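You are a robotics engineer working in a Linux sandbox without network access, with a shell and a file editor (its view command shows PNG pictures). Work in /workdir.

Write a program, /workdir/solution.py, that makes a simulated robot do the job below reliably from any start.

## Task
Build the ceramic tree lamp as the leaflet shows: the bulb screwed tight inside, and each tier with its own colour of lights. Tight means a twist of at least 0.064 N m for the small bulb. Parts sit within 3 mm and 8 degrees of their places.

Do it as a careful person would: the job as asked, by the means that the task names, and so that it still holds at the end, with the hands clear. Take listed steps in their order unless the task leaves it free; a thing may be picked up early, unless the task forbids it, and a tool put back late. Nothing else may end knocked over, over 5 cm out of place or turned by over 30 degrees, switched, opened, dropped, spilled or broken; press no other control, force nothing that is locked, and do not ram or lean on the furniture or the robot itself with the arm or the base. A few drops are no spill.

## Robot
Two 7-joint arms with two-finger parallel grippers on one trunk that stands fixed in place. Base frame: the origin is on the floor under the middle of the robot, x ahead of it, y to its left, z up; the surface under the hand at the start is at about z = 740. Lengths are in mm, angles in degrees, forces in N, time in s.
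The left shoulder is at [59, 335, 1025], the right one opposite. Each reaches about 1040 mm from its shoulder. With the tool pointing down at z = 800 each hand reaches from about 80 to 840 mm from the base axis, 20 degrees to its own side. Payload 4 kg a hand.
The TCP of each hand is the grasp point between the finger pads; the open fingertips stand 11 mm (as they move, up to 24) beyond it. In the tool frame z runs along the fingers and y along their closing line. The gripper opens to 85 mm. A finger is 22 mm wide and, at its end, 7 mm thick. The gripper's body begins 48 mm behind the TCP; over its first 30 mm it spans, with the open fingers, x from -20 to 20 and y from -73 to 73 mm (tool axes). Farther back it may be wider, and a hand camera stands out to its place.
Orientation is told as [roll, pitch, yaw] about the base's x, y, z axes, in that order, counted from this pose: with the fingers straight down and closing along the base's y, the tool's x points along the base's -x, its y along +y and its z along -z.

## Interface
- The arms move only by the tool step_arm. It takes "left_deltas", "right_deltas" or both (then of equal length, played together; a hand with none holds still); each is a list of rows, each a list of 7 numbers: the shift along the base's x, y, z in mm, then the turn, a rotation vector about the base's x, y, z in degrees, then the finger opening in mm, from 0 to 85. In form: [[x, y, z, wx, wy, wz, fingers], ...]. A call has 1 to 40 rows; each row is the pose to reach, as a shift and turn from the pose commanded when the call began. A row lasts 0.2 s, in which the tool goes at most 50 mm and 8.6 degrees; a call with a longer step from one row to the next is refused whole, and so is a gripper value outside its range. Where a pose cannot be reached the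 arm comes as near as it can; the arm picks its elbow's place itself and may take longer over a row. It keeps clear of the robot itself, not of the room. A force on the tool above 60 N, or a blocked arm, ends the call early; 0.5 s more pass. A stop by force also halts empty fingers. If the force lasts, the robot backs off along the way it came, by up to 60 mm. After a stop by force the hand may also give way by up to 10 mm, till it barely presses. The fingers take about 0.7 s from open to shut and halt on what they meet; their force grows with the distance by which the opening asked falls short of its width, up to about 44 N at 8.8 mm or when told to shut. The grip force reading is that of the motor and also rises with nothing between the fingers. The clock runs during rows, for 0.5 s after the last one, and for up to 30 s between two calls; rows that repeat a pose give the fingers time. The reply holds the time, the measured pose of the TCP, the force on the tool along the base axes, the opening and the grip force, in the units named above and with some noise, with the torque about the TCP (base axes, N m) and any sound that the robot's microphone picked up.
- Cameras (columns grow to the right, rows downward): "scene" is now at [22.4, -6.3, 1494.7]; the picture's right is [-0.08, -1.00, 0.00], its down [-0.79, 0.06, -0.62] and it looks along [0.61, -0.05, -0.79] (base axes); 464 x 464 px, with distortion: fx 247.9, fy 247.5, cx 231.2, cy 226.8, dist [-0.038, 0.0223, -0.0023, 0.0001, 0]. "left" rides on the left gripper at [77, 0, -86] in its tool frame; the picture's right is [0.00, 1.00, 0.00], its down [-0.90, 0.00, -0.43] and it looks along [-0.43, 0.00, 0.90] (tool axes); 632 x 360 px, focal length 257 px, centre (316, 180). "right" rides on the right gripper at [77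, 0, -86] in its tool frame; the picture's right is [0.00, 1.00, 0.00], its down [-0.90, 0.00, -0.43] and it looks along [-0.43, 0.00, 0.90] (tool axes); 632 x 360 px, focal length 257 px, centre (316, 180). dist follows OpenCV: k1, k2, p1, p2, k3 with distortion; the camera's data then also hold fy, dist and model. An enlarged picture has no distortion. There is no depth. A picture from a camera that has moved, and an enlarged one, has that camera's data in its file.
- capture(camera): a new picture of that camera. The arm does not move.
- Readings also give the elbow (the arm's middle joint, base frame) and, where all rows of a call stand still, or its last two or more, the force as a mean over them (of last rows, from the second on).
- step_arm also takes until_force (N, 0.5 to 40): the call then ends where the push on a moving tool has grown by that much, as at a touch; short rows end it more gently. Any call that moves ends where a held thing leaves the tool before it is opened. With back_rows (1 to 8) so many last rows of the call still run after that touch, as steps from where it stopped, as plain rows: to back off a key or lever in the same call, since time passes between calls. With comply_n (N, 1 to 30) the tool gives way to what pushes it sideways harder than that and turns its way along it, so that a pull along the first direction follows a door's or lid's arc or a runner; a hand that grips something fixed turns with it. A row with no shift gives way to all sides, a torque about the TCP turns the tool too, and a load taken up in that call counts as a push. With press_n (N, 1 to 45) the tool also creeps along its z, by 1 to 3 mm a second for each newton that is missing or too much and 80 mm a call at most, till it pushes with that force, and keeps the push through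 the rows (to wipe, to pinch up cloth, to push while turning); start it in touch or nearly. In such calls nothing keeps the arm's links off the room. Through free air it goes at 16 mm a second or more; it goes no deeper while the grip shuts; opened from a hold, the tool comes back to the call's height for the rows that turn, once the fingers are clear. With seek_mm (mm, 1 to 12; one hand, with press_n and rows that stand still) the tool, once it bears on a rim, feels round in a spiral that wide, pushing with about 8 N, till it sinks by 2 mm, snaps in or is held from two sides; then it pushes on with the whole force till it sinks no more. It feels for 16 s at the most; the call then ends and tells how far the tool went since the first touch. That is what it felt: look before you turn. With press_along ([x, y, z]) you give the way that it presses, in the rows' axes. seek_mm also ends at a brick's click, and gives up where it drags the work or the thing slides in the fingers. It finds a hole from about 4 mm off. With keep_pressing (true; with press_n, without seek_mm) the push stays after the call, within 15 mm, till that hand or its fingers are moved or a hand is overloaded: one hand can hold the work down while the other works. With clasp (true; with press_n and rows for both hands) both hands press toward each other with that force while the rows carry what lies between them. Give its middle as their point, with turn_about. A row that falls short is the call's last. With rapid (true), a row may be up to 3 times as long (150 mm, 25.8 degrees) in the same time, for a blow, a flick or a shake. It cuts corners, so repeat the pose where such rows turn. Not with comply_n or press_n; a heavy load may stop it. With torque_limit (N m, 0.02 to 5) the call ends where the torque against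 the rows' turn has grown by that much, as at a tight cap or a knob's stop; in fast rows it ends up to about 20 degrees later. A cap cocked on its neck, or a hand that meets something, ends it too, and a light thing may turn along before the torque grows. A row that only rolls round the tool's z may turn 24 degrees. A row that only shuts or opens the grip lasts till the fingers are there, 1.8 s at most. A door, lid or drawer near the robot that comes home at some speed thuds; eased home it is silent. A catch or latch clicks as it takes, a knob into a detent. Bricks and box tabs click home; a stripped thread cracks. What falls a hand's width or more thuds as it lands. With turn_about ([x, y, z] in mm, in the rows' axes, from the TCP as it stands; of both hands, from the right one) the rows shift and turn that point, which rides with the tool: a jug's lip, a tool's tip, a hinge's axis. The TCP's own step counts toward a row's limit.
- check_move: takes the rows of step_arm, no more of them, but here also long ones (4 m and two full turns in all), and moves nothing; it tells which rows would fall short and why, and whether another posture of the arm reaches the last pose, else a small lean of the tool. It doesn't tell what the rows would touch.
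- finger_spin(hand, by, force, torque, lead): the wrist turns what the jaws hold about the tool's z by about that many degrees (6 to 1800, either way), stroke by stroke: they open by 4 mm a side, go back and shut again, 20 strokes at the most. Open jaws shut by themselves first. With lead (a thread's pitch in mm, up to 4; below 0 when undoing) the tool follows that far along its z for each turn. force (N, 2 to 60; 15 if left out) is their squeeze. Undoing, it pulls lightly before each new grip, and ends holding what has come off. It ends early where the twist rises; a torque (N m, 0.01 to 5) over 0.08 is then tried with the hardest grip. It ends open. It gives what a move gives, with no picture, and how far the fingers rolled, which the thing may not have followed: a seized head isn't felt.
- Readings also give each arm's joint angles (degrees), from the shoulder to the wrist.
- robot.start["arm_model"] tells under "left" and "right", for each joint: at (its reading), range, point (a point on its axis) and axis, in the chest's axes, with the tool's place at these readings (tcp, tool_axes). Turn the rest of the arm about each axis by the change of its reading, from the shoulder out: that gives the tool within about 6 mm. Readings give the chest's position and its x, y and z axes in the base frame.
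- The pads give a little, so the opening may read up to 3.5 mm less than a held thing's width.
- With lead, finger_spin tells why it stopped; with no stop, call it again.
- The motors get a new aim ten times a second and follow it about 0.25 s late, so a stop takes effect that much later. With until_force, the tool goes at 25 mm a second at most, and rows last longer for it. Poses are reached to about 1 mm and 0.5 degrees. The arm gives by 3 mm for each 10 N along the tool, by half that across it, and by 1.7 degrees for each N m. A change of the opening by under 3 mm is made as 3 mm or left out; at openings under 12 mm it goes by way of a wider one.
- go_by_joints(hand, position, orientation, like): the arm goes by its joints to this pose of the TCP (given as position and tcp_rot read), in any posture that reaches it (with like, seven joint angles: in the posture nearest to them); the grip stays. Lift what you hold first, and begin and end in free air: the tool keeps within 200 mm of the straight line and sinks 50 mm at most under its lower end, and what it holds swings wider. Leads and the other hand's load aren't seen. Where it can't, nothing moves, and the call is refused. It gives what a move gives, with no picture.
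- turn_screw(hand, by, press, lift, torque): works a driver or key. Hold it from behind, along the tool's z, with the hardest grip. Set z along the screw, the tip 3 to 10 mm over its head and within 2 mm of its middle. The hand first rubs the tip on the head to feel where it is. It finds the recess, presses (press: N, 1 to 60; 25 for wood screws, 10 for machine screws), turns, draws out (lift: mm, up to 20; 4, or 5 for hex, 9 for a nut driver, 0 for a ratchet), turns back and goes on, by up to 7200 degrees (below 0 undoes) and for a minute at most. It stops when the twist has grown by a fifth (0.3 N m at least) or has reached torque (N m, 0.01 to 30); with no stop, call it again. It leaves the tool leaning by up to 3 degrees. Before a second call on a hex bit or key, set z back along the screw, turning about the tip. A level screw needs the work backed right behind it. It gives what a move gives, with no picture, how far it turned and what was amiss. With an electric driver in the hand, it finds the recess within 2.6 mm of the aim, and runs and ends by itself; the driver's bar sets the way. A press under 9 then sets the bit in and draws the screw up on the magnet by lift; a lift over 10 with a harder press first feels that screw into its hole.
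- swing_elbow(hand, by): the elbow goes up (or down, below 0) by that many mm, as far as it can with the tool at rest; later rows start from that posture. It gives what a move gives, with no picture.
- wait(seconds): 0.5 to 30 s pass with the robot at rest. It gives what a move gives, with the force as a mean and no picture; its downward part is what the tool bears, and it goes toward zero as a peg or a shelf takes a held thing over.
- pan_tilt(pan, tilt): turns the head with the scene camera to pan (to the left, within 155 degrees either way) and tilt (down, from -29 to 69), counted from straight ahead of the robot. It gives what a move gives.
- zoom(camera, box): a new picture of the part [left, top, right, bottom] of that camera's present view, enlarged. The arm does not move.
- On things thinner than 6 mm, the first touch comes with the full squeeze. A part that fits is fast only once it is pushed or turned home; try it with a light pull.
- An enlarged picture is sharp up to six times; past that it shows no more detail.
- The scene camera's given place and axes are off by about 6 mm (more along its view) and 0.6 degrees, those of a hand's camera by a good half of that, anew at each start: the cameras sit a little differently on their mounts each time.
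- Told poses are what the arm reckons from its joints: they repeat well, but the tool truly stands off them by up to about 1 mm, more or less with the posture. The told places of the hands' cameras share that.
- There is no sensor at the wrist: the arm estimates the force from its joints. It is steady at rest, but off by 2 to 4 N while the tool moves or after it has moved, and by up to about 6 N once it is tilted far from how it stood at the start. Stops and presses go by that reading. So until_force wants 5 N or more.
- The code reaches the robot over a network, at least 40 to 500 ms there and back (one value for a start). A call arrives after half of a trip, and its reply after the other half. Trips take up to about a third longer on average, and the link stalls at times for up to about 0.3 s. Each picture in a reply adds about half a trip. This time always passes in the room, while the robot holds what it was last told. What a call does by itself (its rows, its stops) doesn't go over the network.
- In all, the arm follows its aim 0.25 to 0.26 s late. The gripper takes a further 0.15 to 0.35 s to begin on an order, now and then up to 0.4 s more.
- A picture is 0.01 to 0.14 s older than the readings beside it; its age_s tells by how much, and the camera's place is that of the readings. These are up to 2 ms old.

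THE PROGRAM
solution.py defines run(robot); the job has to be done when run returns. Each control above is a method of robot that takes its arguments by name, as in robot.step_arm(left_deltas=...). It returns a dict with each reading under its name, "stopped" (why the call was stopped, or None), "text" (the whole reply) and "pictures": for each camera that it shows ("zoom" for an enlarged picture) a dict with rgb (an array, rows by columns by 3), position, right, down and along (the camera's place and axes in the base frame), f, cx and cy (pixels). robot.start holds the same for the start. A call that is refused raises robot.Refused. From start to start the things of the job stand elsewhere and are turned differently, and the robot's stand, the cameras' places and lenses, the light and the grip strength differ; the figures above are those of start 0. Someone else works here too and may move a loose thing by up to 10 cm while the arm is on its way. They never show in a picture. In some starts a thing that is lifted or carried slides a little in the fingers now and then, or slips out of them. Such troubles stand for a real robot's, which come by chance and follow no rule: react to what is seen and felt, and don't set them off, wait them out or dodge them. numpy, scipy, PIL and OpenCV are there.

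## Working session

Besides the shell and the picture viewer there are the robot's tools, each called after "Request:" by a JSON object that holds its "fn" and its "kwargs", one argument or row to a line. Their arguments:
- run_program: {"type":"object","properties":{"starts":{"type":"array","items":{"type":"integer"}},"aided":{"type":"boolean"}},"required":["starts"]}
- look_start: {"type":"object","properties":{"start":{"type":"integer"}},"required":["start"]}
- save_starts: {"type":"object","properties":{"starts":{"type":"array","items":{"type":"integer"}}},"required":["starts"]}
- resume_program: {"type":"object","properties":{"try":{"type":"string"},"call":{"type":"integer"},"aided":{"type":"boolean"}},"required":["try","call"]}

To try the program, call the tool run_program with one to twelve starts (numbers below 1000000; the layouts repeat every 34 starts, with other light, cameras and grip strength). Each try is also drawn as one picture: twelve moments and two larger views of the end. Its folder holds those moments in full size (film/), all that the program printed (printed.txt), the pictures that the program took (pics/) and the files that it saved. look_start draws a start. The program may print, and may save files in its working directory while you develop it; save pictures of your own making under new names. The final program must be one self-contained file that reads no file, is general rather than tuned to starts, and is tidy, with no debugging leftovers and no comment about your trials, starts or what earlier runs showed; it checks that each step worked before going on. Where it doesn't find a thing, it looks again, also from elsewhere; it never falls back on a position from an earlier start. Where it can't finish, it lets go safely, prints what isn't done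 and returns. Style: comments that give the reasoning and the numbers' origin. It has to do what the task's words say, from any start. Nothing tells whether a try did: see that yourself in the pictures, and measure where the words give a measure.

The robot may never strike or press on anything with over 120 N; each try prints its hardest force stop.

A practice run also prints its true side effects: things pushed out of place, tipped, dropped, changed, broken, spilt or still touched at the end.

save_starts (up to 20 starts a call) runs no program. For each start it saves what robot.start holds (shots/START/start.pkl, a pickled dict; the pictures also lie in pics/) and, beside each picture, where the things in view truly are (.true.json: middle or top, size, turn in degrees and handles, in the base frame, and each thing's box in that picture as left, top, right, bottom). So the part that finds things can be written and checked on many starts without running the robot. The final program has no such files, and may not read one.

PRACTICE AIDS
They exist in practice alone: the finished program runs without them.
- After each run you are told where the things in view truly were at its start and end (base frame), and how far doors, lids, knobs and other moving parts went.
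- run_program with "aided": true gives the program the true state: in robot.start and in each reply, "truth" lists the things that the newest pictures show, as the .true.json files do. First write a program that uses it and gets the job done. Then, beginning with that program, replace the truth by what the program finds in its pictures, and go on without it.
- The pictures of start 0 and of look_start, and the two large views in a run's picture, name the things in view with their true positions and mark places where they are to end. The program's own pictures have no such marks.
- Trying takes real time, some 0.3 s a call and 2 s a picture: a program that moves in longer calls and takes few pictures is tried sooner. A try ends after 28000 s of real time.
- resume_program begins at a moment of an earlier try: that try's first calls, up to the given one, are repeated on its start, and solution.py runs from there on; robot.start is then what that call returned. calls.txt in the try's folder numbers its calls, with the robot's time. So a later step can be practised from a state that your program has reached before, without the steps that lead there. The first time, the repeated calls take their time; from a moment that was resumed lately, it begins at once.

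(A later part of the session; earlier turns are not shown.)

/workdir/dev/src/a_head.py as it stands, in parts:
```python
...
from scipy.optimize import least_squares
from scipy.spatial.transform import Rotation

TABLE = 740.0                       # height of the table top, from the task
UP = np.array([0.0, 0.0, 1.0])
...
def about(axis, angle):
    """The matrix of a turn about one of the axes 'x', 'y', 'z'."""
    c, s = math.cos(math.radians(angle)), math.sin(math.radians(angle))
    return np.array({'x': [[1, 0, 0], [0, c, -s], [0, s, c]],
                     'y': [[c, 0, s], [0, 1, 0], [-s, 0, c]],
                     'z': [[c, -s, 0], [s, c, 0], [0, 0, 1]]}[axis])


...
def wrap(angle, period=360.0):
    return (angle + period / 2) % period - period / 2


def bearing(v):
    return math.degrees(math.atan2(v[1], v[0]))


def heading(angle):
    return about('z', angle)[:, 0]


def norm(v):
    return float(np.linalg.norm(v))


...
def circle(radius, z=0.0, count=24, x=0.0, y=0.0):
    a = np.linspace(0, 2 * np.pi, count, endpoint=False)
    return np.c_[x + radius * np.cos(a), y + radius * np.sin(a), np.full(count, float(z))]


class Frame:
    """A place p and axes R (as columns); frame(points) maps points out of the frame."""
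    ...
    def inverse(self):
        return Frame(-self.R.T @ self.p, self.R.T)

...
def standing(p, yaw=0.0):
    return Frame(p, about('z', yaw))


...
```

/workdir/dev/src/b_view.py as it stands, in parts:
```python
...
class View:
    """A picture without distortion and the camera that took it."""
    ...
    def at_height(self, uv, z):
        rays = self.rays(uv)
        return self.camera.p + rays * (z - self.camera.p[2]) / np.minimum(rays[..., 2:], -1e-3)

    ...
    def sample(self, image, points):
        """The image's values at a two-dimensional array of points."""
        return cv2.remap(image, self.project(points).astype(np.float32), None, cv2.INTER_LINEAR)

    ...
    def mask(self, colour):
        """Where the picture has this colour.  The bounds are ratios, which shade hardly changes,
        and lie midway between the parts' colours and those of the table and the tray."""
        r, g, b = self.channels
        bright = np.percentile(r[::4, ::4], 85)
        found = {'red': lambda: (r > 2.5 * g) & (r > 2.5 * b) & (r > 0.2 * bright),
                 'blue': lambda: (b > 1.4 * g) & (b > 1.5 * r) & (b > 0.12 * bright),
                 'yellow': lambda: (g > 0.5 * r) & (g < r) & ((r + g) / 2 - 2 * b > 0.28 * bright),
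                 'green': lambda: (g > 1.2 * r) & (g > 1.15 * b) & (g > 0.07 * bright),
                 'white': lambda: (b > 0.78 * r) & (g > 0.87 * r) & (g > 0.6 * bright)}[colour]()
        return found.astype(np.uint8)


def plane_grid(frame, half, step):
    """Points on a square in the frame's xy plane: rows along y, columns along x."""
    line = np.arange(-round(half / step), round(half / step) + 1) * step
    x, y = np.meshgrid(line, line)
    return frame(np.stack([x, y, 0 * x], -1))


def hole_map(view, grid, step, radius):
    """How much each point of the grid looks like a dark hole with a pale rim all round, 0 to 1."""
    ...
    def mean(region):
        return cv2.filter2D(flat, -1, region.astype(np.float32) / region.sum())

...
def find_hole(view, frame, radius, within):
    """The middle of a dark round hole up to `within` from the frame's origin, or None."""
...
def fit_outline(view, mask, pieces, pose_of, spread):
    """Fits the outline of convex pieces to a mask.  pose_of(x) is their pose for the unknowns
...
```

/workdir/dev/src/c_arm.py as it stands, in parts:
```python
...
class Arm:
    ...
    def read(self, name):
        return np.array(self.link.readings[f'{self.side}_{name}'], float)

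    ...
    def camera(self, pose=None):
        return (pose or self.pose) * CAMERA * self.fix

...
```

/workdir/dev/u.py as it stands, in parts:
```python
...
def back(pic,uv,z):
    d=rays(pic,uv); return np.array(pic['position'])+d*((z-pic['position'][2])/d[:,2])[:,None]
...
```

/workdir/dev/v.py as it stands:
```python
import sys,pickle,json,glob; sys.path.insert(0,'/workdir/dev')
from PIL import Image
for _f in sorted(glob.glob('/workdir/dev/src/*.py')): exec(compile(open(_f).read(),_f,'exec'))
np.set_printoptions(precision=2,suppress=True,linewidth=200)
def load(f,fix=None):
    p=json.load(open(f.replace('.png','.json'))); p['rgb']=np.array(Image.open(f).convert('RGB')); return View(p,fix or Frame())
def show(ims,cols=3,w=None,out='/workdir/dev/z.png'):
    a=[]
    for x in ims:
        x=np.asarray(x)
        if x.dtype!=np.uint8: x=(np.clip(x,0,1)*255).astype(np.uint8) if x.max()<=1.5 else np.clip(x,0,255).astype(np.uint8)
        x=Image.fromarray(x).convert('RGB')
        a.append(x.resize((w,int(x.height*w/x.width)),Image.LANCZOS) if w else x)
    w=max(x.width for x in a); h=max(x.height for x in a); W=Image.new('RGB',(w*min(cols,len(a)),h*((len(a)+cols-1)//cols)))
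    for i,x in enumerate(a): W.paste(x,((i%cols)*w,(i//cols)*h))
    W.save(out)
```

View /workdir/dev/z.png

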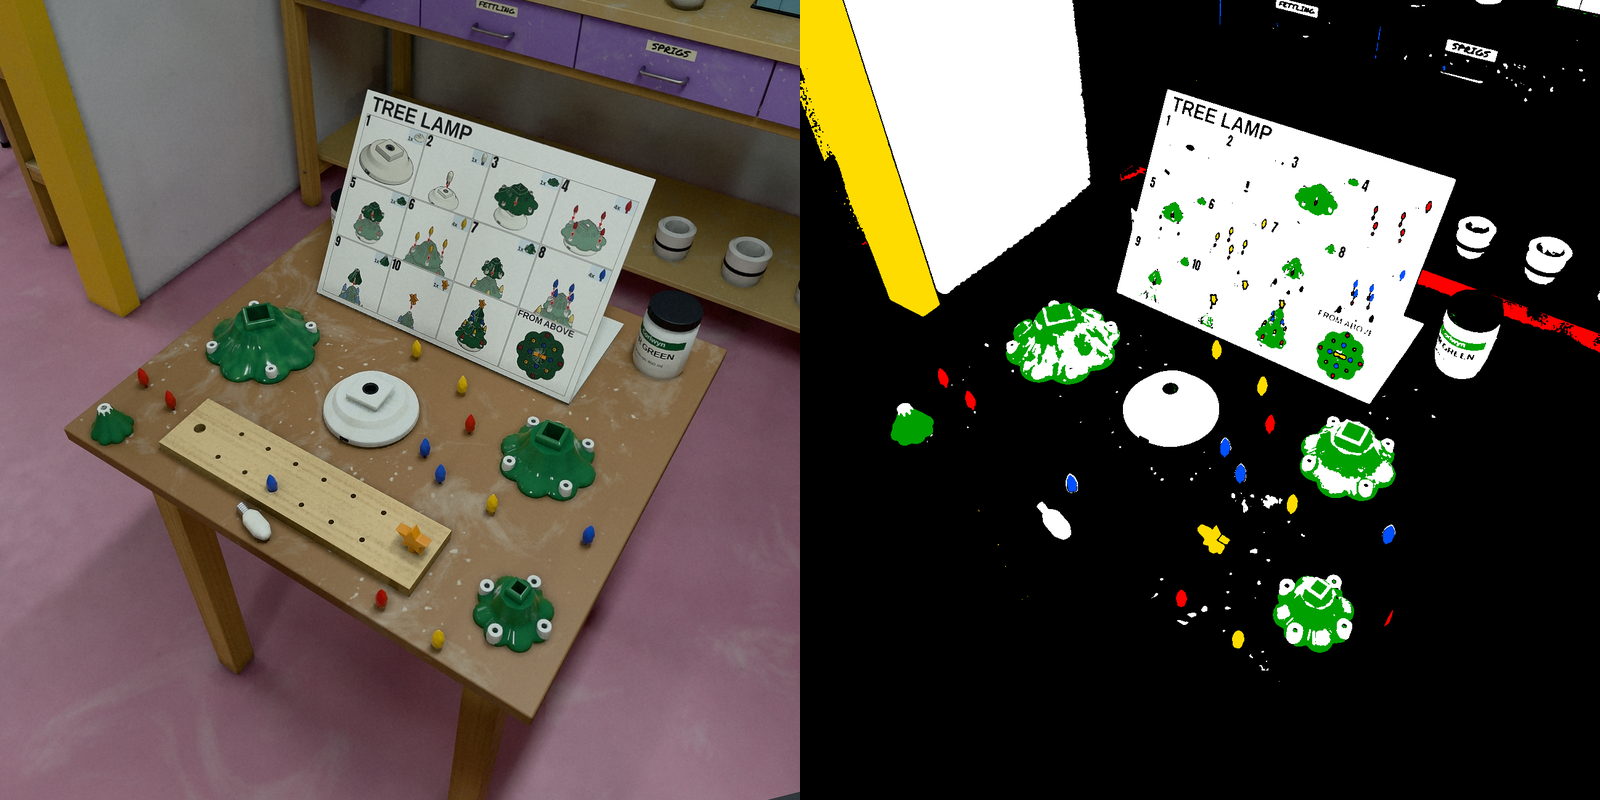

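```bash
cd /workdir; python3 - <<'E'
import re
p='dev/src/b_view.py'; s=open(p).read()
s=s.replace("(b > 0.78 * r) & (g > 0.87 * r) & (g > 0.6 * bright)","(b > 0.78 * r) & (abs(g - r) < 0.16 * g) & (g > 0.6 * bright)")
s+='''

def find_pattern(view, frame, half, radius, pattern, merit):
    """Looks for a pattern of dark holes up to `half` from the frame, in its xy plane.  Of the
    poses that fit, the one with the most holes plus merit(pose) wins.  Returns it, fitted to the
    holes' exact middles, and those by their number in the pattern; or None and no holes."""
    step = radius / 4
    grid = plane_grid(frame, half, step)
    score = hole_map(view, grid, step, radius)
    spots = grid[(score > 0.3) & (score == cv2.dilate(score, np.ones((13, 13), np.uint8)))]
    apart = cdist(pattern, pattern)
    pitch = apart[apart > 0].min()
    best, pose = 0, None
    for i, j in np.argwhere(abs(cdist(spots, spots) - pitch) < 1 + 0.04 * pitch):
        for k, m in np.argwhere(abs(apart - pitch) < 0.1) if i < j else ():
            R = about('z', bearing(spots[j] - spots[i]) - bearing(pattern[m] - pattern[k]))
            trial = Frame((spots[i] + spots[j] - R @ (pattern[k] + pattern[m])) / 2, R)
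            value = np.exp(-(cdist(trial(pattern), spots).min(1) / 5) ** 2).sum()
            if value + 3 > best and (value := value + merit(trial)) > best:
                best, pose = value, trial
    if pose is None:
        return None, {}
    holes = {k: find_hole(view, standing(p), radius, 5) for k, p in enumerate(pose(pattern))}
    holes = {k: p for k, p in holes.items() if p is not None}
    if len(holes) < 2:
        return None, {}
    model, seen = pattern[list(holes)], np.array(list(holes.values()))
    a, b = (points[:, :2] @ (1, 1j) for points in (model - model.mean(0), seen - seen.mean(0)))
    R = about('z', np.angle(np.vdot(a, b), deg=True))
    return Frame(seen.mean(0) - R @ model.mean(0), R), holes


def blobs(mask, least):
    """The connected parts of a mask with at least that many pixels, as (u, v) lists, largest first."""
    count, labels, stats, _ = cv2.connectedComponentsWithStats(mask)
    large = sorted((i for i in range(1, count) if stats[i, 4] >= least), key=lambda i: -stats[i, 4])
    return [np.argwhere(labels == i)[:, ::-1] for i in large]


def filled(mask):
    """The mask without its holes."""
    outlines, _ = cv2.findContours(mask, cv2.RETR_EXTERNAL, cv2.CHAIN_APPROX_SIMPLE)
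    return cv2.drawContours(np.zeros_like(mask), outlines, -1, 1, cv2.FILLED)
'''
open(p,'w').write(s)
p='dev/src/a_head.py'; s=open(p).read()
s=s.replace("from scipy.spatial.transform","from scipy.spatial.distance import cdist\nfrom scipy.spatial.transform")
open(p,'w').write(s)
E
cat > dev/src/d_parts.py <<'E'

# ---------------------------------------------------------------- the parts
# All sizes were measured on the parts, in pictures of the hand cameras.  A part's frame has its
# origin at the middle of its foot and z along its axis.

def lathe(*profile, x=0.0, y=0.0):
    """A round, convex piece from (height, radius) pairs."""
    return np.vstack([circle(radius, z, 20, x, y) for z, radius in profile])


def block(x0, x1, y0, y1, z0, z1):
    return np.array(list(itertools.product((x0, x1), (y0, y1), (z0, z1))), float)


def skin_of(pieces, spacing):
    """Points on the faces of convex pieces, about `spacing` apart."""
    points = []
    for piece in pieces:
        for corners in piece[ConvexHull(piece).simplices]:
            count = math.ceil(cdist(corners, corners).max() / spacing * 1.5)
            shares = np.array([(i, j, count - i - j) for i in range(count + 1) for j in range(count + 1 - i)])
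            points.append(shares @ corners / count)
    points = np.vstack([*pieces, *points])
    return points[np.unique(np.round(points / spacing), axis=0, return_index=True)[1]]


class Shape:
    def __init__(self, colour, pieces, **measures):
        self.colour, self.pieces = colour, pieces
        corners = np.vstack(pieces)
        self.height, self.radius = corners[:, 2].max(), np.hypot(*corners[:, :2].T).max()
        self.skin = skin_of(pieces, 3.5 if self.radius < 50 else 5)
        self.__dict__.update(measures)


def tier(skirt, waist, shoulder, collar, sockets, socket_yaw):
    """A tier from its outline's (height, radius) pairs.  The next part rests on the shoulder, round
    the square collar, which is 12 high.  The sockets' tops are at the (height, radius) given."""
    half, (rim, out) = collar / 2, sockets
    sockets = np.array([out * heading(socket_yaw + 90 * i) + rim * UP for i in range(4)])
    pieces = [lathe((0, skirt), (5, skirt), waist), lathe(waist, shoulder),
              block(-half, half, -half, half, shoulder[0], shoulder[0] + 12)]
    pieces += [lathe((5, 7.5), (rim, 7.5), x=x, y=y) for x, y, _ in sockets]
    return Shape('green', pieces, shoulder=shoulder[0], width=collar, sockets=sockets)


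def star_point(angle):
    """One of the star's five points, 12 thick; the star's middle is 33 above its foot."""
    flat = [(0, 0)] + [(r * math.sin(math.radians(angle + a)), r * math.cos(math.radians(angle + a)))
                       for r, a in ((10.5, -36), (22, 0), (10.5, 36))]
    return np.array([(x, y, 33 + z) for x, z in flat for y in (-5.8, 5.8)])


STEM = 11.0                         # length of the stems of the lights and of the star
HOLE = 2.8                          # radius of the holes for them
LIGHTS = ('red', 'yellow', 'blue')
TIERS = ('large', 'medium', 'small')
SHAPES = {
    'base': Shape('white', [lathe((0, 63), (20, 63), (34, 45)), block(-23, 23, -23, 23, 34, 46)], shoulder=34.0),
    'large': tier(76, (20, 52), (48, 34), 40, (21, 63), 0),
    'medium': tier(61, (20, 40), (46, 27), 31, (21, 49), 45),
    'small': tier(43, (19, 25), (44, 18), 20.5, (21, 34), 0),
    'tip': Shape('green', [lathe((0, 26.5), (3, 26.5), (26, 13)), lathe((26, 13), (42, 8.5))], width=18.0),
    'star': Shape('yellow', [lathe((0, 2.3), (STEM, 2.3)), lathe((STEM, 5.7), (24, 5.7))]
                  + [star_point(72 * i) for i in range(5)], width=12.0),
    'bulb': Shape('white', [lathe((0, 3.5), (2.5, 6.2), (16, 6.2)),
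                            lathe((16, 6.5), (23.5, 10.8), (45, 10.8), (55, 6), (58.5, 1.5))], width=22.0),
    **{colour: Shape(colour, [lathe((0, 2.4), (STEM, 2.4)),
                              lathe((STEM, 5.9), (20, 6.2), (24, 5.6), (29, 4), (33, 2.3), (37, 0.5))], width=12.4)
       for colour in LIGHTS},
    # The wooden tray has its origin in its top face, amid the twelve holes, and x towards the star.
    'tray': Shape(None, [block(-190, 180, -43, 43, -17, 0)]),
}
TRAY_TOP = TABLE + 17
TRAY_HOLES = np.array([(43.0 * (i - 2.5), y, 0) for i in range(6) for y in (-21.5, 21.5)])
TRAY_BULB_HOLE = np.array([-161.0, 0, 0])
TRAY_STAR_HOLE = np.array([155.0, 0, 0])


class Thing:
    def __init__(self, kind, pose):
        self.kind, self.shape, self.pose = kind, SHAPES[kind], pose

    def __str__(self):
        return self.kind + (' light' if self.kind in LIGHTS else ' tier' if self.kind in TIERS else '')

    @property
    def middle(self):
        return self.pose(UP * self.shape.height / 2)

    @property
    def pieces(self):
        return [self.pose(piece) for piece in self.shape.pieces]

    @property
    def skin(self):
        return self.pose(self.shape.skin)
E
sed -i 's/^from scipy.spatial.distance import cdist/from scipy.spatial import ConvexHull\nfrom scipy.spatial.distance import cdist/' dev/src/a_head.py
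cat > dev/src/e_find.py <<'E'

# ---------------------------------------------------------------- finding things in a picture

def find_tray(view, near, half):
    """The tray by its twelve holes.  The wide hole for the bulb tells its ends apart."""
    def wide_hole(pose):
        hole, rim = (view.sample(view.pale, pose(TRAY_BULB_HOLE + circle(r))[None]).mean() for r in (4, 14))
        return 3 * max(0.0, 1 - hole / max(rim, 1))

    pose, holes = find_pattern(view, standing((*near[:2], TRAY_TOP)), half, 3.0, TRAY_HOLES, wide_hole)
    return pose if len(holes) >= 5 else None


def find_leaflet(view):
    """The leaflet's corners (foot left, foot right, top right, top left): it is the white
    patch with the most green drawn on it, and stands on the table, leaning back."""
    white, green = view.mask('white'), view.mask('green')
    outlines, _ = cv2.findContours(white, cv2.RETR_EXTERNAL, cv2.CHAIN_APPROX_NONE)
    outlines = [o for o in outlines if cv2.contourArea(o) > 0.02 * white.size]
    if not outlines:
        return None
    points = max(outlines, key=lambda o: green[cv2.drawContours(0 * white, [o], 0, 1, cv2.FILLED) > 0].sum())
    points = np.c_[points[:, 0], np.ones(len(points))]
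    sides = []
    for _ in range(4):              # the longest straight runs; other white things may touch it
        lines = np.cross(points[::10], np.roll(points, -120, 0)[::10])
        lines /= np.maximum(np.hypot(*lines[:, :2].T), 1e-9)[:, None]
        on = np.abs(lines @ points.T) < 2.5
        run = points[on[on.sum(1).argmax()], :2]
        du, dv, u, v = cv2.fitLine(run.astype(np.float32), cv2.DIST_HUBER, 0, 0.01, 0.01)[:, 0]
        line = np.array([dv, -du, du * v - dv * u])
        sides.append((line, run.mean(0)))
        points = points[np.abs(points @ line) > 8]
    (top, _), *rest, (foot, _) = sorted(sides, key=lambda side: side[1][1])
    left, right = (line for line, _ in sorted(rest, key=lambda side: side[1][0]))
    uv = np.cross([foot, foot, top, top], [left, right, right, left])
    uv = uv[:, :2] / uv[:, 2:]
    feet = view.at_height(uv[:2], TABLE)
    along = feet[1] - feet[0]
    up = np.cross(np.cross(*view.rays(uv[[0, 3]])), np.cross(*view.rays(uv[[1, 2]])))    # where the sides meet
    normal = np.cross(along, up)
    rays = view.rays(uv)
    corners = view.camera.p + rays * ((feet[0] - view.camera.p) @ normal / (rays @ normal))[:, None]
    return corners if 200 < norm(along) < 500 and 100 < corners[2:, 2].mean() - TABLE < 450 else None


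def read_colours(view, corners):
    """The colours of the lights for the large, medium and small tier.  The leaflet has a heading
    and three rows of four steps; steps 4, 6 and 8 show a light in their top right corner."""
    def amount(colour, step):
        row, column = divmod(step - 1, 4)
        across, down = np.meshgrid((column + np.linspace(0.7, 1.05, 30)) / 4,
                                   0.13 + 0.28 * (row + np.linspace(-0.05, 0.35, 30)))
        points = corners[3] + across[..., None] * (corners[2] - corners[3]) + down[..., None] * (corners[0] - corners[3])
        return view.sample(masks[colour], points).sum()

    masks = {colour: view.mask(colour) for colour in LIGHTS}
    return max(itertools.permutations(LIGHTS), key=lambda order: sum(map(amount, order, (4, 6, 8))))


def lying(middle, way, height, tilt=90.0):
    """A part on its side with its foot towards `way`; `middle` is the point at `height` on its axis."""
    R = about('z', way) @ about('y', -tilt)
    return Frame(middle - height * R[:, 2], R)


def fit_on_level(view, mask, kind, pose, turns):
    """Fits a part's outline by sliding it on its level and, if it `turns`, about the vertical."""
    shape = SHAPES[kind]
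    pivot = pose(UP * shape.height / 2)

    def pose_of(x):
        R = about('z', x[2] if turns else 0)
        return Frame(pivot + (x[0], x[1], 0) + R @ (pose.p - pivot), R @ pose.R)

    return fit_outline(view, mask, shape.pieces[:3] if kind in TIERS else shape.pieces, pose_of,
                       np.array([15.0, 15.0, 30.0][:3 if turns else 2]))


def fit_tier(view, kind, near, within):
    """A level tier by the holes of its sockets, which are bored from the foot of a 1.2 chamfer."""
    pattern = SHAPES[kind].sockets - 1.2 * UP
    pose, holes = find_pattern(view, standing(near.p + pattern[0, 2] * UP), SHAPES[kind].radius + within, HOLE,
                               pattern, lambda pose: 1 - norm(pose.p - near.p) / within)
    if pose is None or norm(pose.p - near.p) > within:
        return None
    return standing(pose.p, near.yaw + wrap(pose.yaw - near.yaw, 90))


def fit_base(view, near, within):
    """The base by its dark socket, and its turn (but for quarter turns) by the faint edges of its square boss."""
    top = find_hole(view, standing(near.p + 46 * UP), 10.0, within)
    if top is None:
        return None
    along, out = np.meshgrid(np.linspace(-17, 17, 35), np.arange(18, 28, 0.4))
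    side = np.stack([out, along, 0 * out], -1)

    def edges(yaw):
        levels = [view.sample(view.pale, standing(top, yaw + 90 * k)(side)) for k in range(4)]
        return sum(np.abs(np.median(level[2:] - level[:-2], axis=1)).max() for level in levels)

    yaws = np.arange(-45, 45)
    scores = np.array([edges(near.yaw + yaw) for yaw in yaws])
    peak = np.maximum(scores - (scores.max() + np.median(scores)) / 2, 0)
    return standing(top - 46 * UP, near.yaw + np.angle(peak @ np.exp(4j * np.radians(yaws)), deg=True) / 4)


def fit_tip(view, near, within):
    """The tip by the hole in its white cap.  Eight lobes give its turn but for 45 degrees; the square
    recess underneath lies as the square in that hole does, which has green slivers along its sides."""
    top = find_hole(view, standing(near.p + 42 * UP), 4.0, within)
    if top is None:
        return None
    ways = circle(1, count=96)

    def wave(image, middle, radii, count):
        ring = view.sample(image, middle + ways * radii[:, None, None]).mean(0)
        return np.angle(ring @ (ways[:, :2] @ (1, 1j)) ** count, deg=True) / count

    r, g, b = view.channels
    lobes = wave(view.mask('green').astype(np.float32), top - 39 * UP, np.linspace(22, 28, 13), 8)
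    square = wave((g - r) / (g + r + 30), top - 0.5 * UP, np.linspace(2.8, 3.8, 6), 4)
    return standing(top - 42 * UP, square + wrap(lobes - square, 45))
E
cat > dev/t5.py <<'E'
from v import *
import time
ims=[]
for s in (0,2,3,9,11,33,49,56):
    v=View(pickle.load(open(f'runs/012_start{s}/over.pkl','rb'))); t=time.time()
    C=v.at_height(v.size/2,790)
    tr=find_tray(v,C,450); L=find_leaflet(v)
    T=json.load(open(f'shots/{s%34}/pics/000_scene.true.json'))['things']; b=T[0]
    print(s,tr.p,round(tr.yaw,1),round(norm(L[1]-L[0])),round(norm(L[2]-L[3])),tr.inverse()(L).round().ravel(),read_colours(v,L),round(time.time()-t,1))
    p=fit_base(v,standing((*b['centre'][:2],740),b['yaw']),40); o=[(p.p-b['centre'])[:2].round(),round(wrap(p.yaw-b['yaw']),1)]
    for t in T:
        k=t['name'].split()[0]
        if k in TIERS:
            p=fit_tier(v,k,standing((*t['centre'][:2],740),t['yaw']),40); o+=[k,None] if p is None else [k,(p.p-t['centre'])[:2].round(),round(wrap(p.yaw-t['yaw']),1)]
    print('   ',*o)
E
python3 dev/t5.py
```

```text
0 [592.89   2.24 757.  ] -134.8 425 425 [-215.  310.  -17.  210.  308.  -17.  210.  462.  242. -215.  464.  243.] ('red', 'yellow', 'blue') 0.6
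    [ 4. 18.] 2.0 large None medium [ 4. 18.] 0.5 small [ 4. 17.] -0.2
2 [590.03 -84.04 757.  ] -134.7 418 418 [-208.  305.  -17.  210.  304.  -17.  211.  451.  244. -207.  452.  243.] ('red', 'yellow', 'blue') 0.5
    [0. 3.] 1.7 large [1. 9.] -0.8 medium [2. 5.] 0.2 small [3. 4.] 0.2
3 [602.17 -11.94 757.  ] -135.0 429 429 [-219.  315.  -17.  210.  314.  -17.  210.  464.  248. -218.  465.  249.] ('red', 'yellow', 'blue') 0.5
    [15.  3.] 1.5 large None medium None small [12.  3.] 0.3
9 [512.41 -19.22 757.  ] -135.6 423 423 [-213.  310.  -17.  210.  310.  -17.  210.  459.  246. -213.  459.  246.] ('red', 'yellow', 'blue') 0.5
    [-7. -4.] 0.3 large None medium None small [-9. -2.] -0.6 small None
11 [320.73 244.85 757.  ] -90.5 419 419 [-207.  315.  -17.  212.  317.  -17.  211.  467.  244. -208.  465.  243.] ('red', 'yellow', 'blue') 0.5
    [ -7. -12.] 0.4 large None medium [-10. -11.] -0.4 small [-10. -10.] -0.7
33 [518.38  52.91 757.  ] -135.1 427 427 [-216.  313.  -17.  212.  312.  -17.  209.  465.  246. -218.  466.  246.] ('red', 'yellow', 'blue') 0.5
    [ 2. -4.] 0.7 large None medium [ 7. -5.] -8.9 small [-2. -3.] 0.3Traceback (most recent call last):
  File "/workdir/dev/t5.py", line 9, in <module>
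    print(s,tr.p,round(tr.yaw,1),round(norm(L[1]-L[0])),round(norm(L[2]-L[3])),tr.inverse()(L).round().ravel(),read_colours(v,L),round(time.time()-t,1))
                                            ~^^^
TypeError: 'NoneType' object is not subscriptable
```

```bash
cd /workdir; cat > dev/t6.py <<'E'
from v import *
v=View(pickle.load(open('runs/012_start49/over.pkl','rb')))
show([v.rgb[100:760,400:1200],v.mask('white')[100:760,400:1200]*1.0],2,500)
print(np.median(v.rgb[230:250,800:850].reshape(-1,3),0))
E
python3 dev/t6.py
```

```text
[254. 209. 174.]
```

View /workdir/dev/z.png

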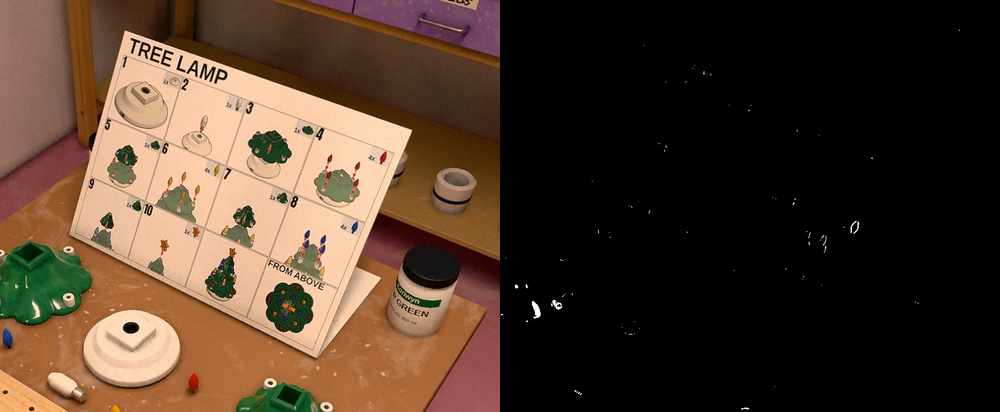

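Request:
{"fn": "save_starts", "kwargs": {
  "starts": [100,101,102,103,104,105,106,107,108,109,110,111,112,113,114,115,116,117,118,119]
}}

```text
shots/100: start.pkl, pics/000_scene.true.json, pics/000_right.true.json, pics/000_left.true.json
shots/101: start.pkl, pics/000_scene.true.json, pics/000_right.true.json, pics/000_left.true.json
shots/102: start.pkl, pics/000_scene.true.json, pics/000_right.true.json, pics/000_left.true.json
shots/103: start.pkl, pics/000_scene.true.json, pics/000_right.true.json, pics/000_left.true.json
shots/104: start.pkl, pics/000_scene.true.json, pics/000_right.true.json, pics/000_left.true.json
shots/105: start.pkl, pics/000_scene.true.json, pics/000_right.true.json, pics/000_left.true.json
shots/106: start.pkl, pics/000_scene.true.json, pics/000_right.true.json, pics/000_left.true.json
shots/107: start.pkl, pics/000_scene.true.json, pics/000_right.true.json, pics/000_left.true.json
shots/108: start.pkl, pics/000_scene.true.json, pics/000_right.true.json, pics/000_left.true.json
shots/109: start.pkl, pics/000_scene.true.json, pics/000_right.true.json, pics/000_left.true.json
shots/110: start.pkl, pics/000_scene.true.json, pics/000_right.true.json, pics/000_left.true.json
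shots/111: start.pkl, pics/000_scene.true.json, pics/000_right.true.json, pics/000_left.true.json
shots/112: start.pkl, pics/000_scene.true.json, pics/000_right.true.json, pics/000_left.true.json
shots/113: start.pkl, pics/000_scene.true.json, pics/000_right.true.json, pics/000_left.true.json
shots/114: start.pkl, pics/000_scene.true.json, pics/000_right.true.json, pics/000_left.true.json
shots/115: start.pkl, pics/000_scene.true.json, pics/000_right.true.json, pics/000_left.true.json
shots/116: start.pkl, pics/000_scene.true.json, pics/000_right.true.json, pics/000_left.true.json
shots/117: start.pkl, pics/000_scene.true.json, pics/000_right.true.json, pics/000_left.true.json
shots/118: start.pkl, pics/000_scene.true.json, pics/000_right.true.json, pics/000_left.true.json
shots/119: start.pkl, pics/000_scene.true.json, pics/000_right.true.json, pics/000_left.true.json
```

Request:
{"fn": "save_starts", "kwargs": {
  "starts": [120,121,122,123,124,125,126,127,128,129,130,131,132,133,134,135,136,137,138,139]
}}

```text
shots/120: start.pkl, pics/000_scene.true.json, pics/000_right.true.json, pics/000_left.true.json
shots/121: start.pkl, pics/000_scene.true.json, pics/000_right.true.json, pics/000_left.true.json
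shots/122: start.pkl, pics/000_scene.true.json, pics/000_right.true.json, pics/000_left.true.json
shots/123: start.pkl, pics/000_scene.true.json, pics/000_right.true.json, pics/000_left.true.json
shots/124: start.pkl, pics/000_scene.true.json, pics/000_right.true.json, pics/000_left.true.json
shots/125: start.pkl, pics/000_scene.true.json, pics/000_right.true.json, pics/000_left.true.json
shots/126: start.pkl, pics/000_scene.true.json, pics/000_right.true.json, pics/000_left.true.json
shots/127: start.pkl, pics/000_scene.true.json, pics/000_right.true.json, pics/000_left.true.json
shots/128: start.pkl, pics/000_scene.true.json, pics/000_right.true.json, pics/000_left.true.json
shots/129: start.pkl, pics/000_scene.true.json, pics/000_right.true.json, pics/000_left.true.json
shots/130: start.pkl, pics/000_scene.true.json, pics/000_right.true.json, pics/000_left.true.json
shots/131: start.pkl, pics/000_scene.true.json, pics/000_right.true.json, pics/000_left.true.json
shots/132: start.pkl, pics/000_scene.true.json, pics/000_right.true.json, pics/000_left.true.json
shots/133: start.pkl, pics/000_scene.true.json, pics/000_right.true.json, pics/000_left.true.json
shots/134: start.pkl, pics/000_scene.true.json, pics/000_right.true.json, pics/000_left.true.json
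shots/135: start.pkl, pics/000_scene.true.json, pics/000_right.true.json, pics/000_left.true.json
shots/136: start.pkl, pics/000_scene.true.json, pics/000_right.true.json, pics/000_left.true.json
shots/137: start.pkl, pics/000_scene.true.json, pics/000_right.true.json, pics/000_left.true.json
shots/138: start.pkl, pics/000_scene.true.json, pics/000_right.true.json, pics/000_left.true.json
shots/139: start.pkl, pics/000_scene.true.json, pics/000_right.true.json, pics/000_left.true.json
```

```bash
cd /workdir; cat > dev/t6.py <<'E'
from v import *
ims=[]
for s in range(100,140):
    st=pickle.load(open(f'shots/{s}/start.pkl','rb')); P=st['pictures']
    a=cv2.resize(P['scene']['rgb'][90:330,110:370],(130,120),interpolation=cv2.INTER_AREA); b=cv2.resize(P['right']['rgb'],(210,120),interpolation=cv2.INTER_AREA)
    ims.append(np.hstack([a,b]))
show(ims,5)
E
python3 dev/t6.py
```

```text
(no output)
```

View /workdir/dev/z.png

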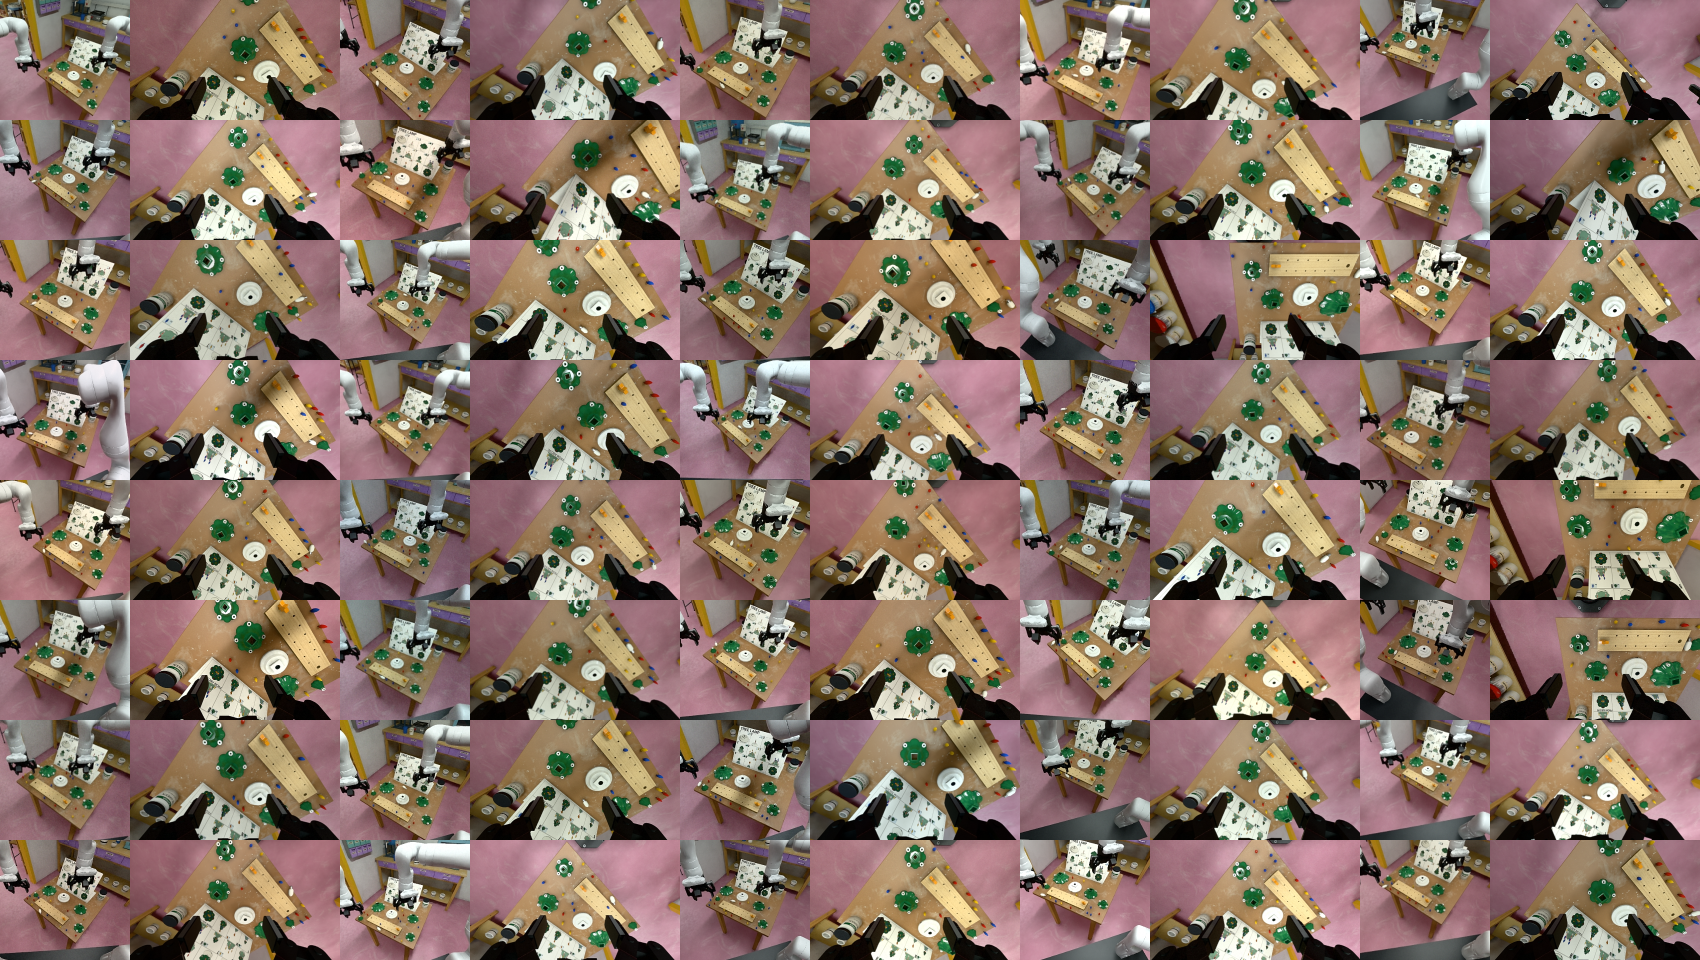

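```bash
cd /workdir; cat > dev/t6.py <<'E'
from v import *
def white(rgb):
    P=rgb.reshape(-1,3).astype(float); P=P[P.max(1)<253]; m=P.min(1); w=P[m>np.percentile(m,98.5)].mean(0); return (w/w[1]).round(2),round(w[1])
for s in (0,2,3,9,11,33,49,56):
    print(s,*[white(np.array(Image.open(f).convert('RGB'))) for f in sorted(glob.glob(f'runs/012_start{s}/pics/*.png'))[:4]],white(pickle.load(open(f'runs/012_start{s}/over.pkl','rb'))['rgb']))
W=np.array([[white(pickle.load(open(f'shots/{s}/start.pkl','rb'))['pictures'][c]['rgb'])[0] for c in('scene','left','right')] for s in [*range(34),*range(100,140)]])
print(np.percentile(W,[0,5,50,95,100],axis=0).reshape(5,-1))
E
python3 dev/t6.py | sed 's/array//g'
```

```text
0 (([0.98, 1.  , 0.97]), 236) (([0.98, 1.  , 0.96]), 226) (([0.95, 1.  , 1.  ]), 201) (([0.96, 1.  , 0.98]), 199) (([0.96, 1.  , 0.97]), 202)
2 (([1.  , 1.  , 0.93]), 237) (([1.01, 1.  , 0.94]), 228) (([0.96, 1.  , 1.  ]), 233) (([0.97, 1.  , 0.95]), 219) (([0.97, 1.  , 0.95]), 225)
3 (([0.96, 1.  , 0.97]), 246) (([0.97, 1.  , 0.96]), 248) (([0.96, 1.  , 1.01]), 242) (([0.98, 1.  , 0.98]), 240) (([0.98, 1.  , 0.98]), 249)
9 (([0.99, 1.  , 0.94]), 246) (([0.98, 1.  , 0.93]), 249) (([0.95, 1.  , 0.97]), 239) (([0.97, 1.  , 0.94]), 241) (([0.97, 1.  , 0.93]), 243)
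11 (([1.  , 1.  , 0.92]), 227) (([0.96, 1.  , 0.94]), 240) (([0.97, 1.  , 0.97]), 244) (([0.97, 1.  , 0.96]), 243) (([0.98, 1.  , 0.94]), 245)
33 (([0.96, 1.  , 0.95]), 239) (([0.99, 1.  , 0.95]), 225) (([1.  , 1.  , 0.98]), 215) (([1.  , 1.  , 0.97]), 211) (([1.01, 1.  , 0.93]), 210)
49 (([0.96, 1.  , 0.95]), 219) (([0.98, 1.  , 0.94]), 207) (([1.18, 1.  , 0.88]), 207) (([1.2 , 1.  , 0.85]), 202) (([1.2 , 1.  , 0.84]), 207)
56 (([0.98, 1.  , 0.91]), 251) (([0.97, 1.  , 0.93]), 242) (([1.01, 1.  , 0.95]), 247) (([1.01, 1.  , 0.94]), 239) (([1.01, 1.  , 0.94]), 244)
[[0.89 1.   0.95 0.93 1.   0.89 0.93 1.   0.88]
 [0.93 1.   0.96 0.95 1.   0.91 0.95 1.   0.91]
 [0.96 1.   0.99 0.99 1.   0.94 0.98 1.   0.94]
 [1.01 1.   1.02 1.05 1.   0.98 1.02 1.   0.97]
 [1.05 1.   1.03 1.22 1.   1.05 1.02 1.   0.99]]
```

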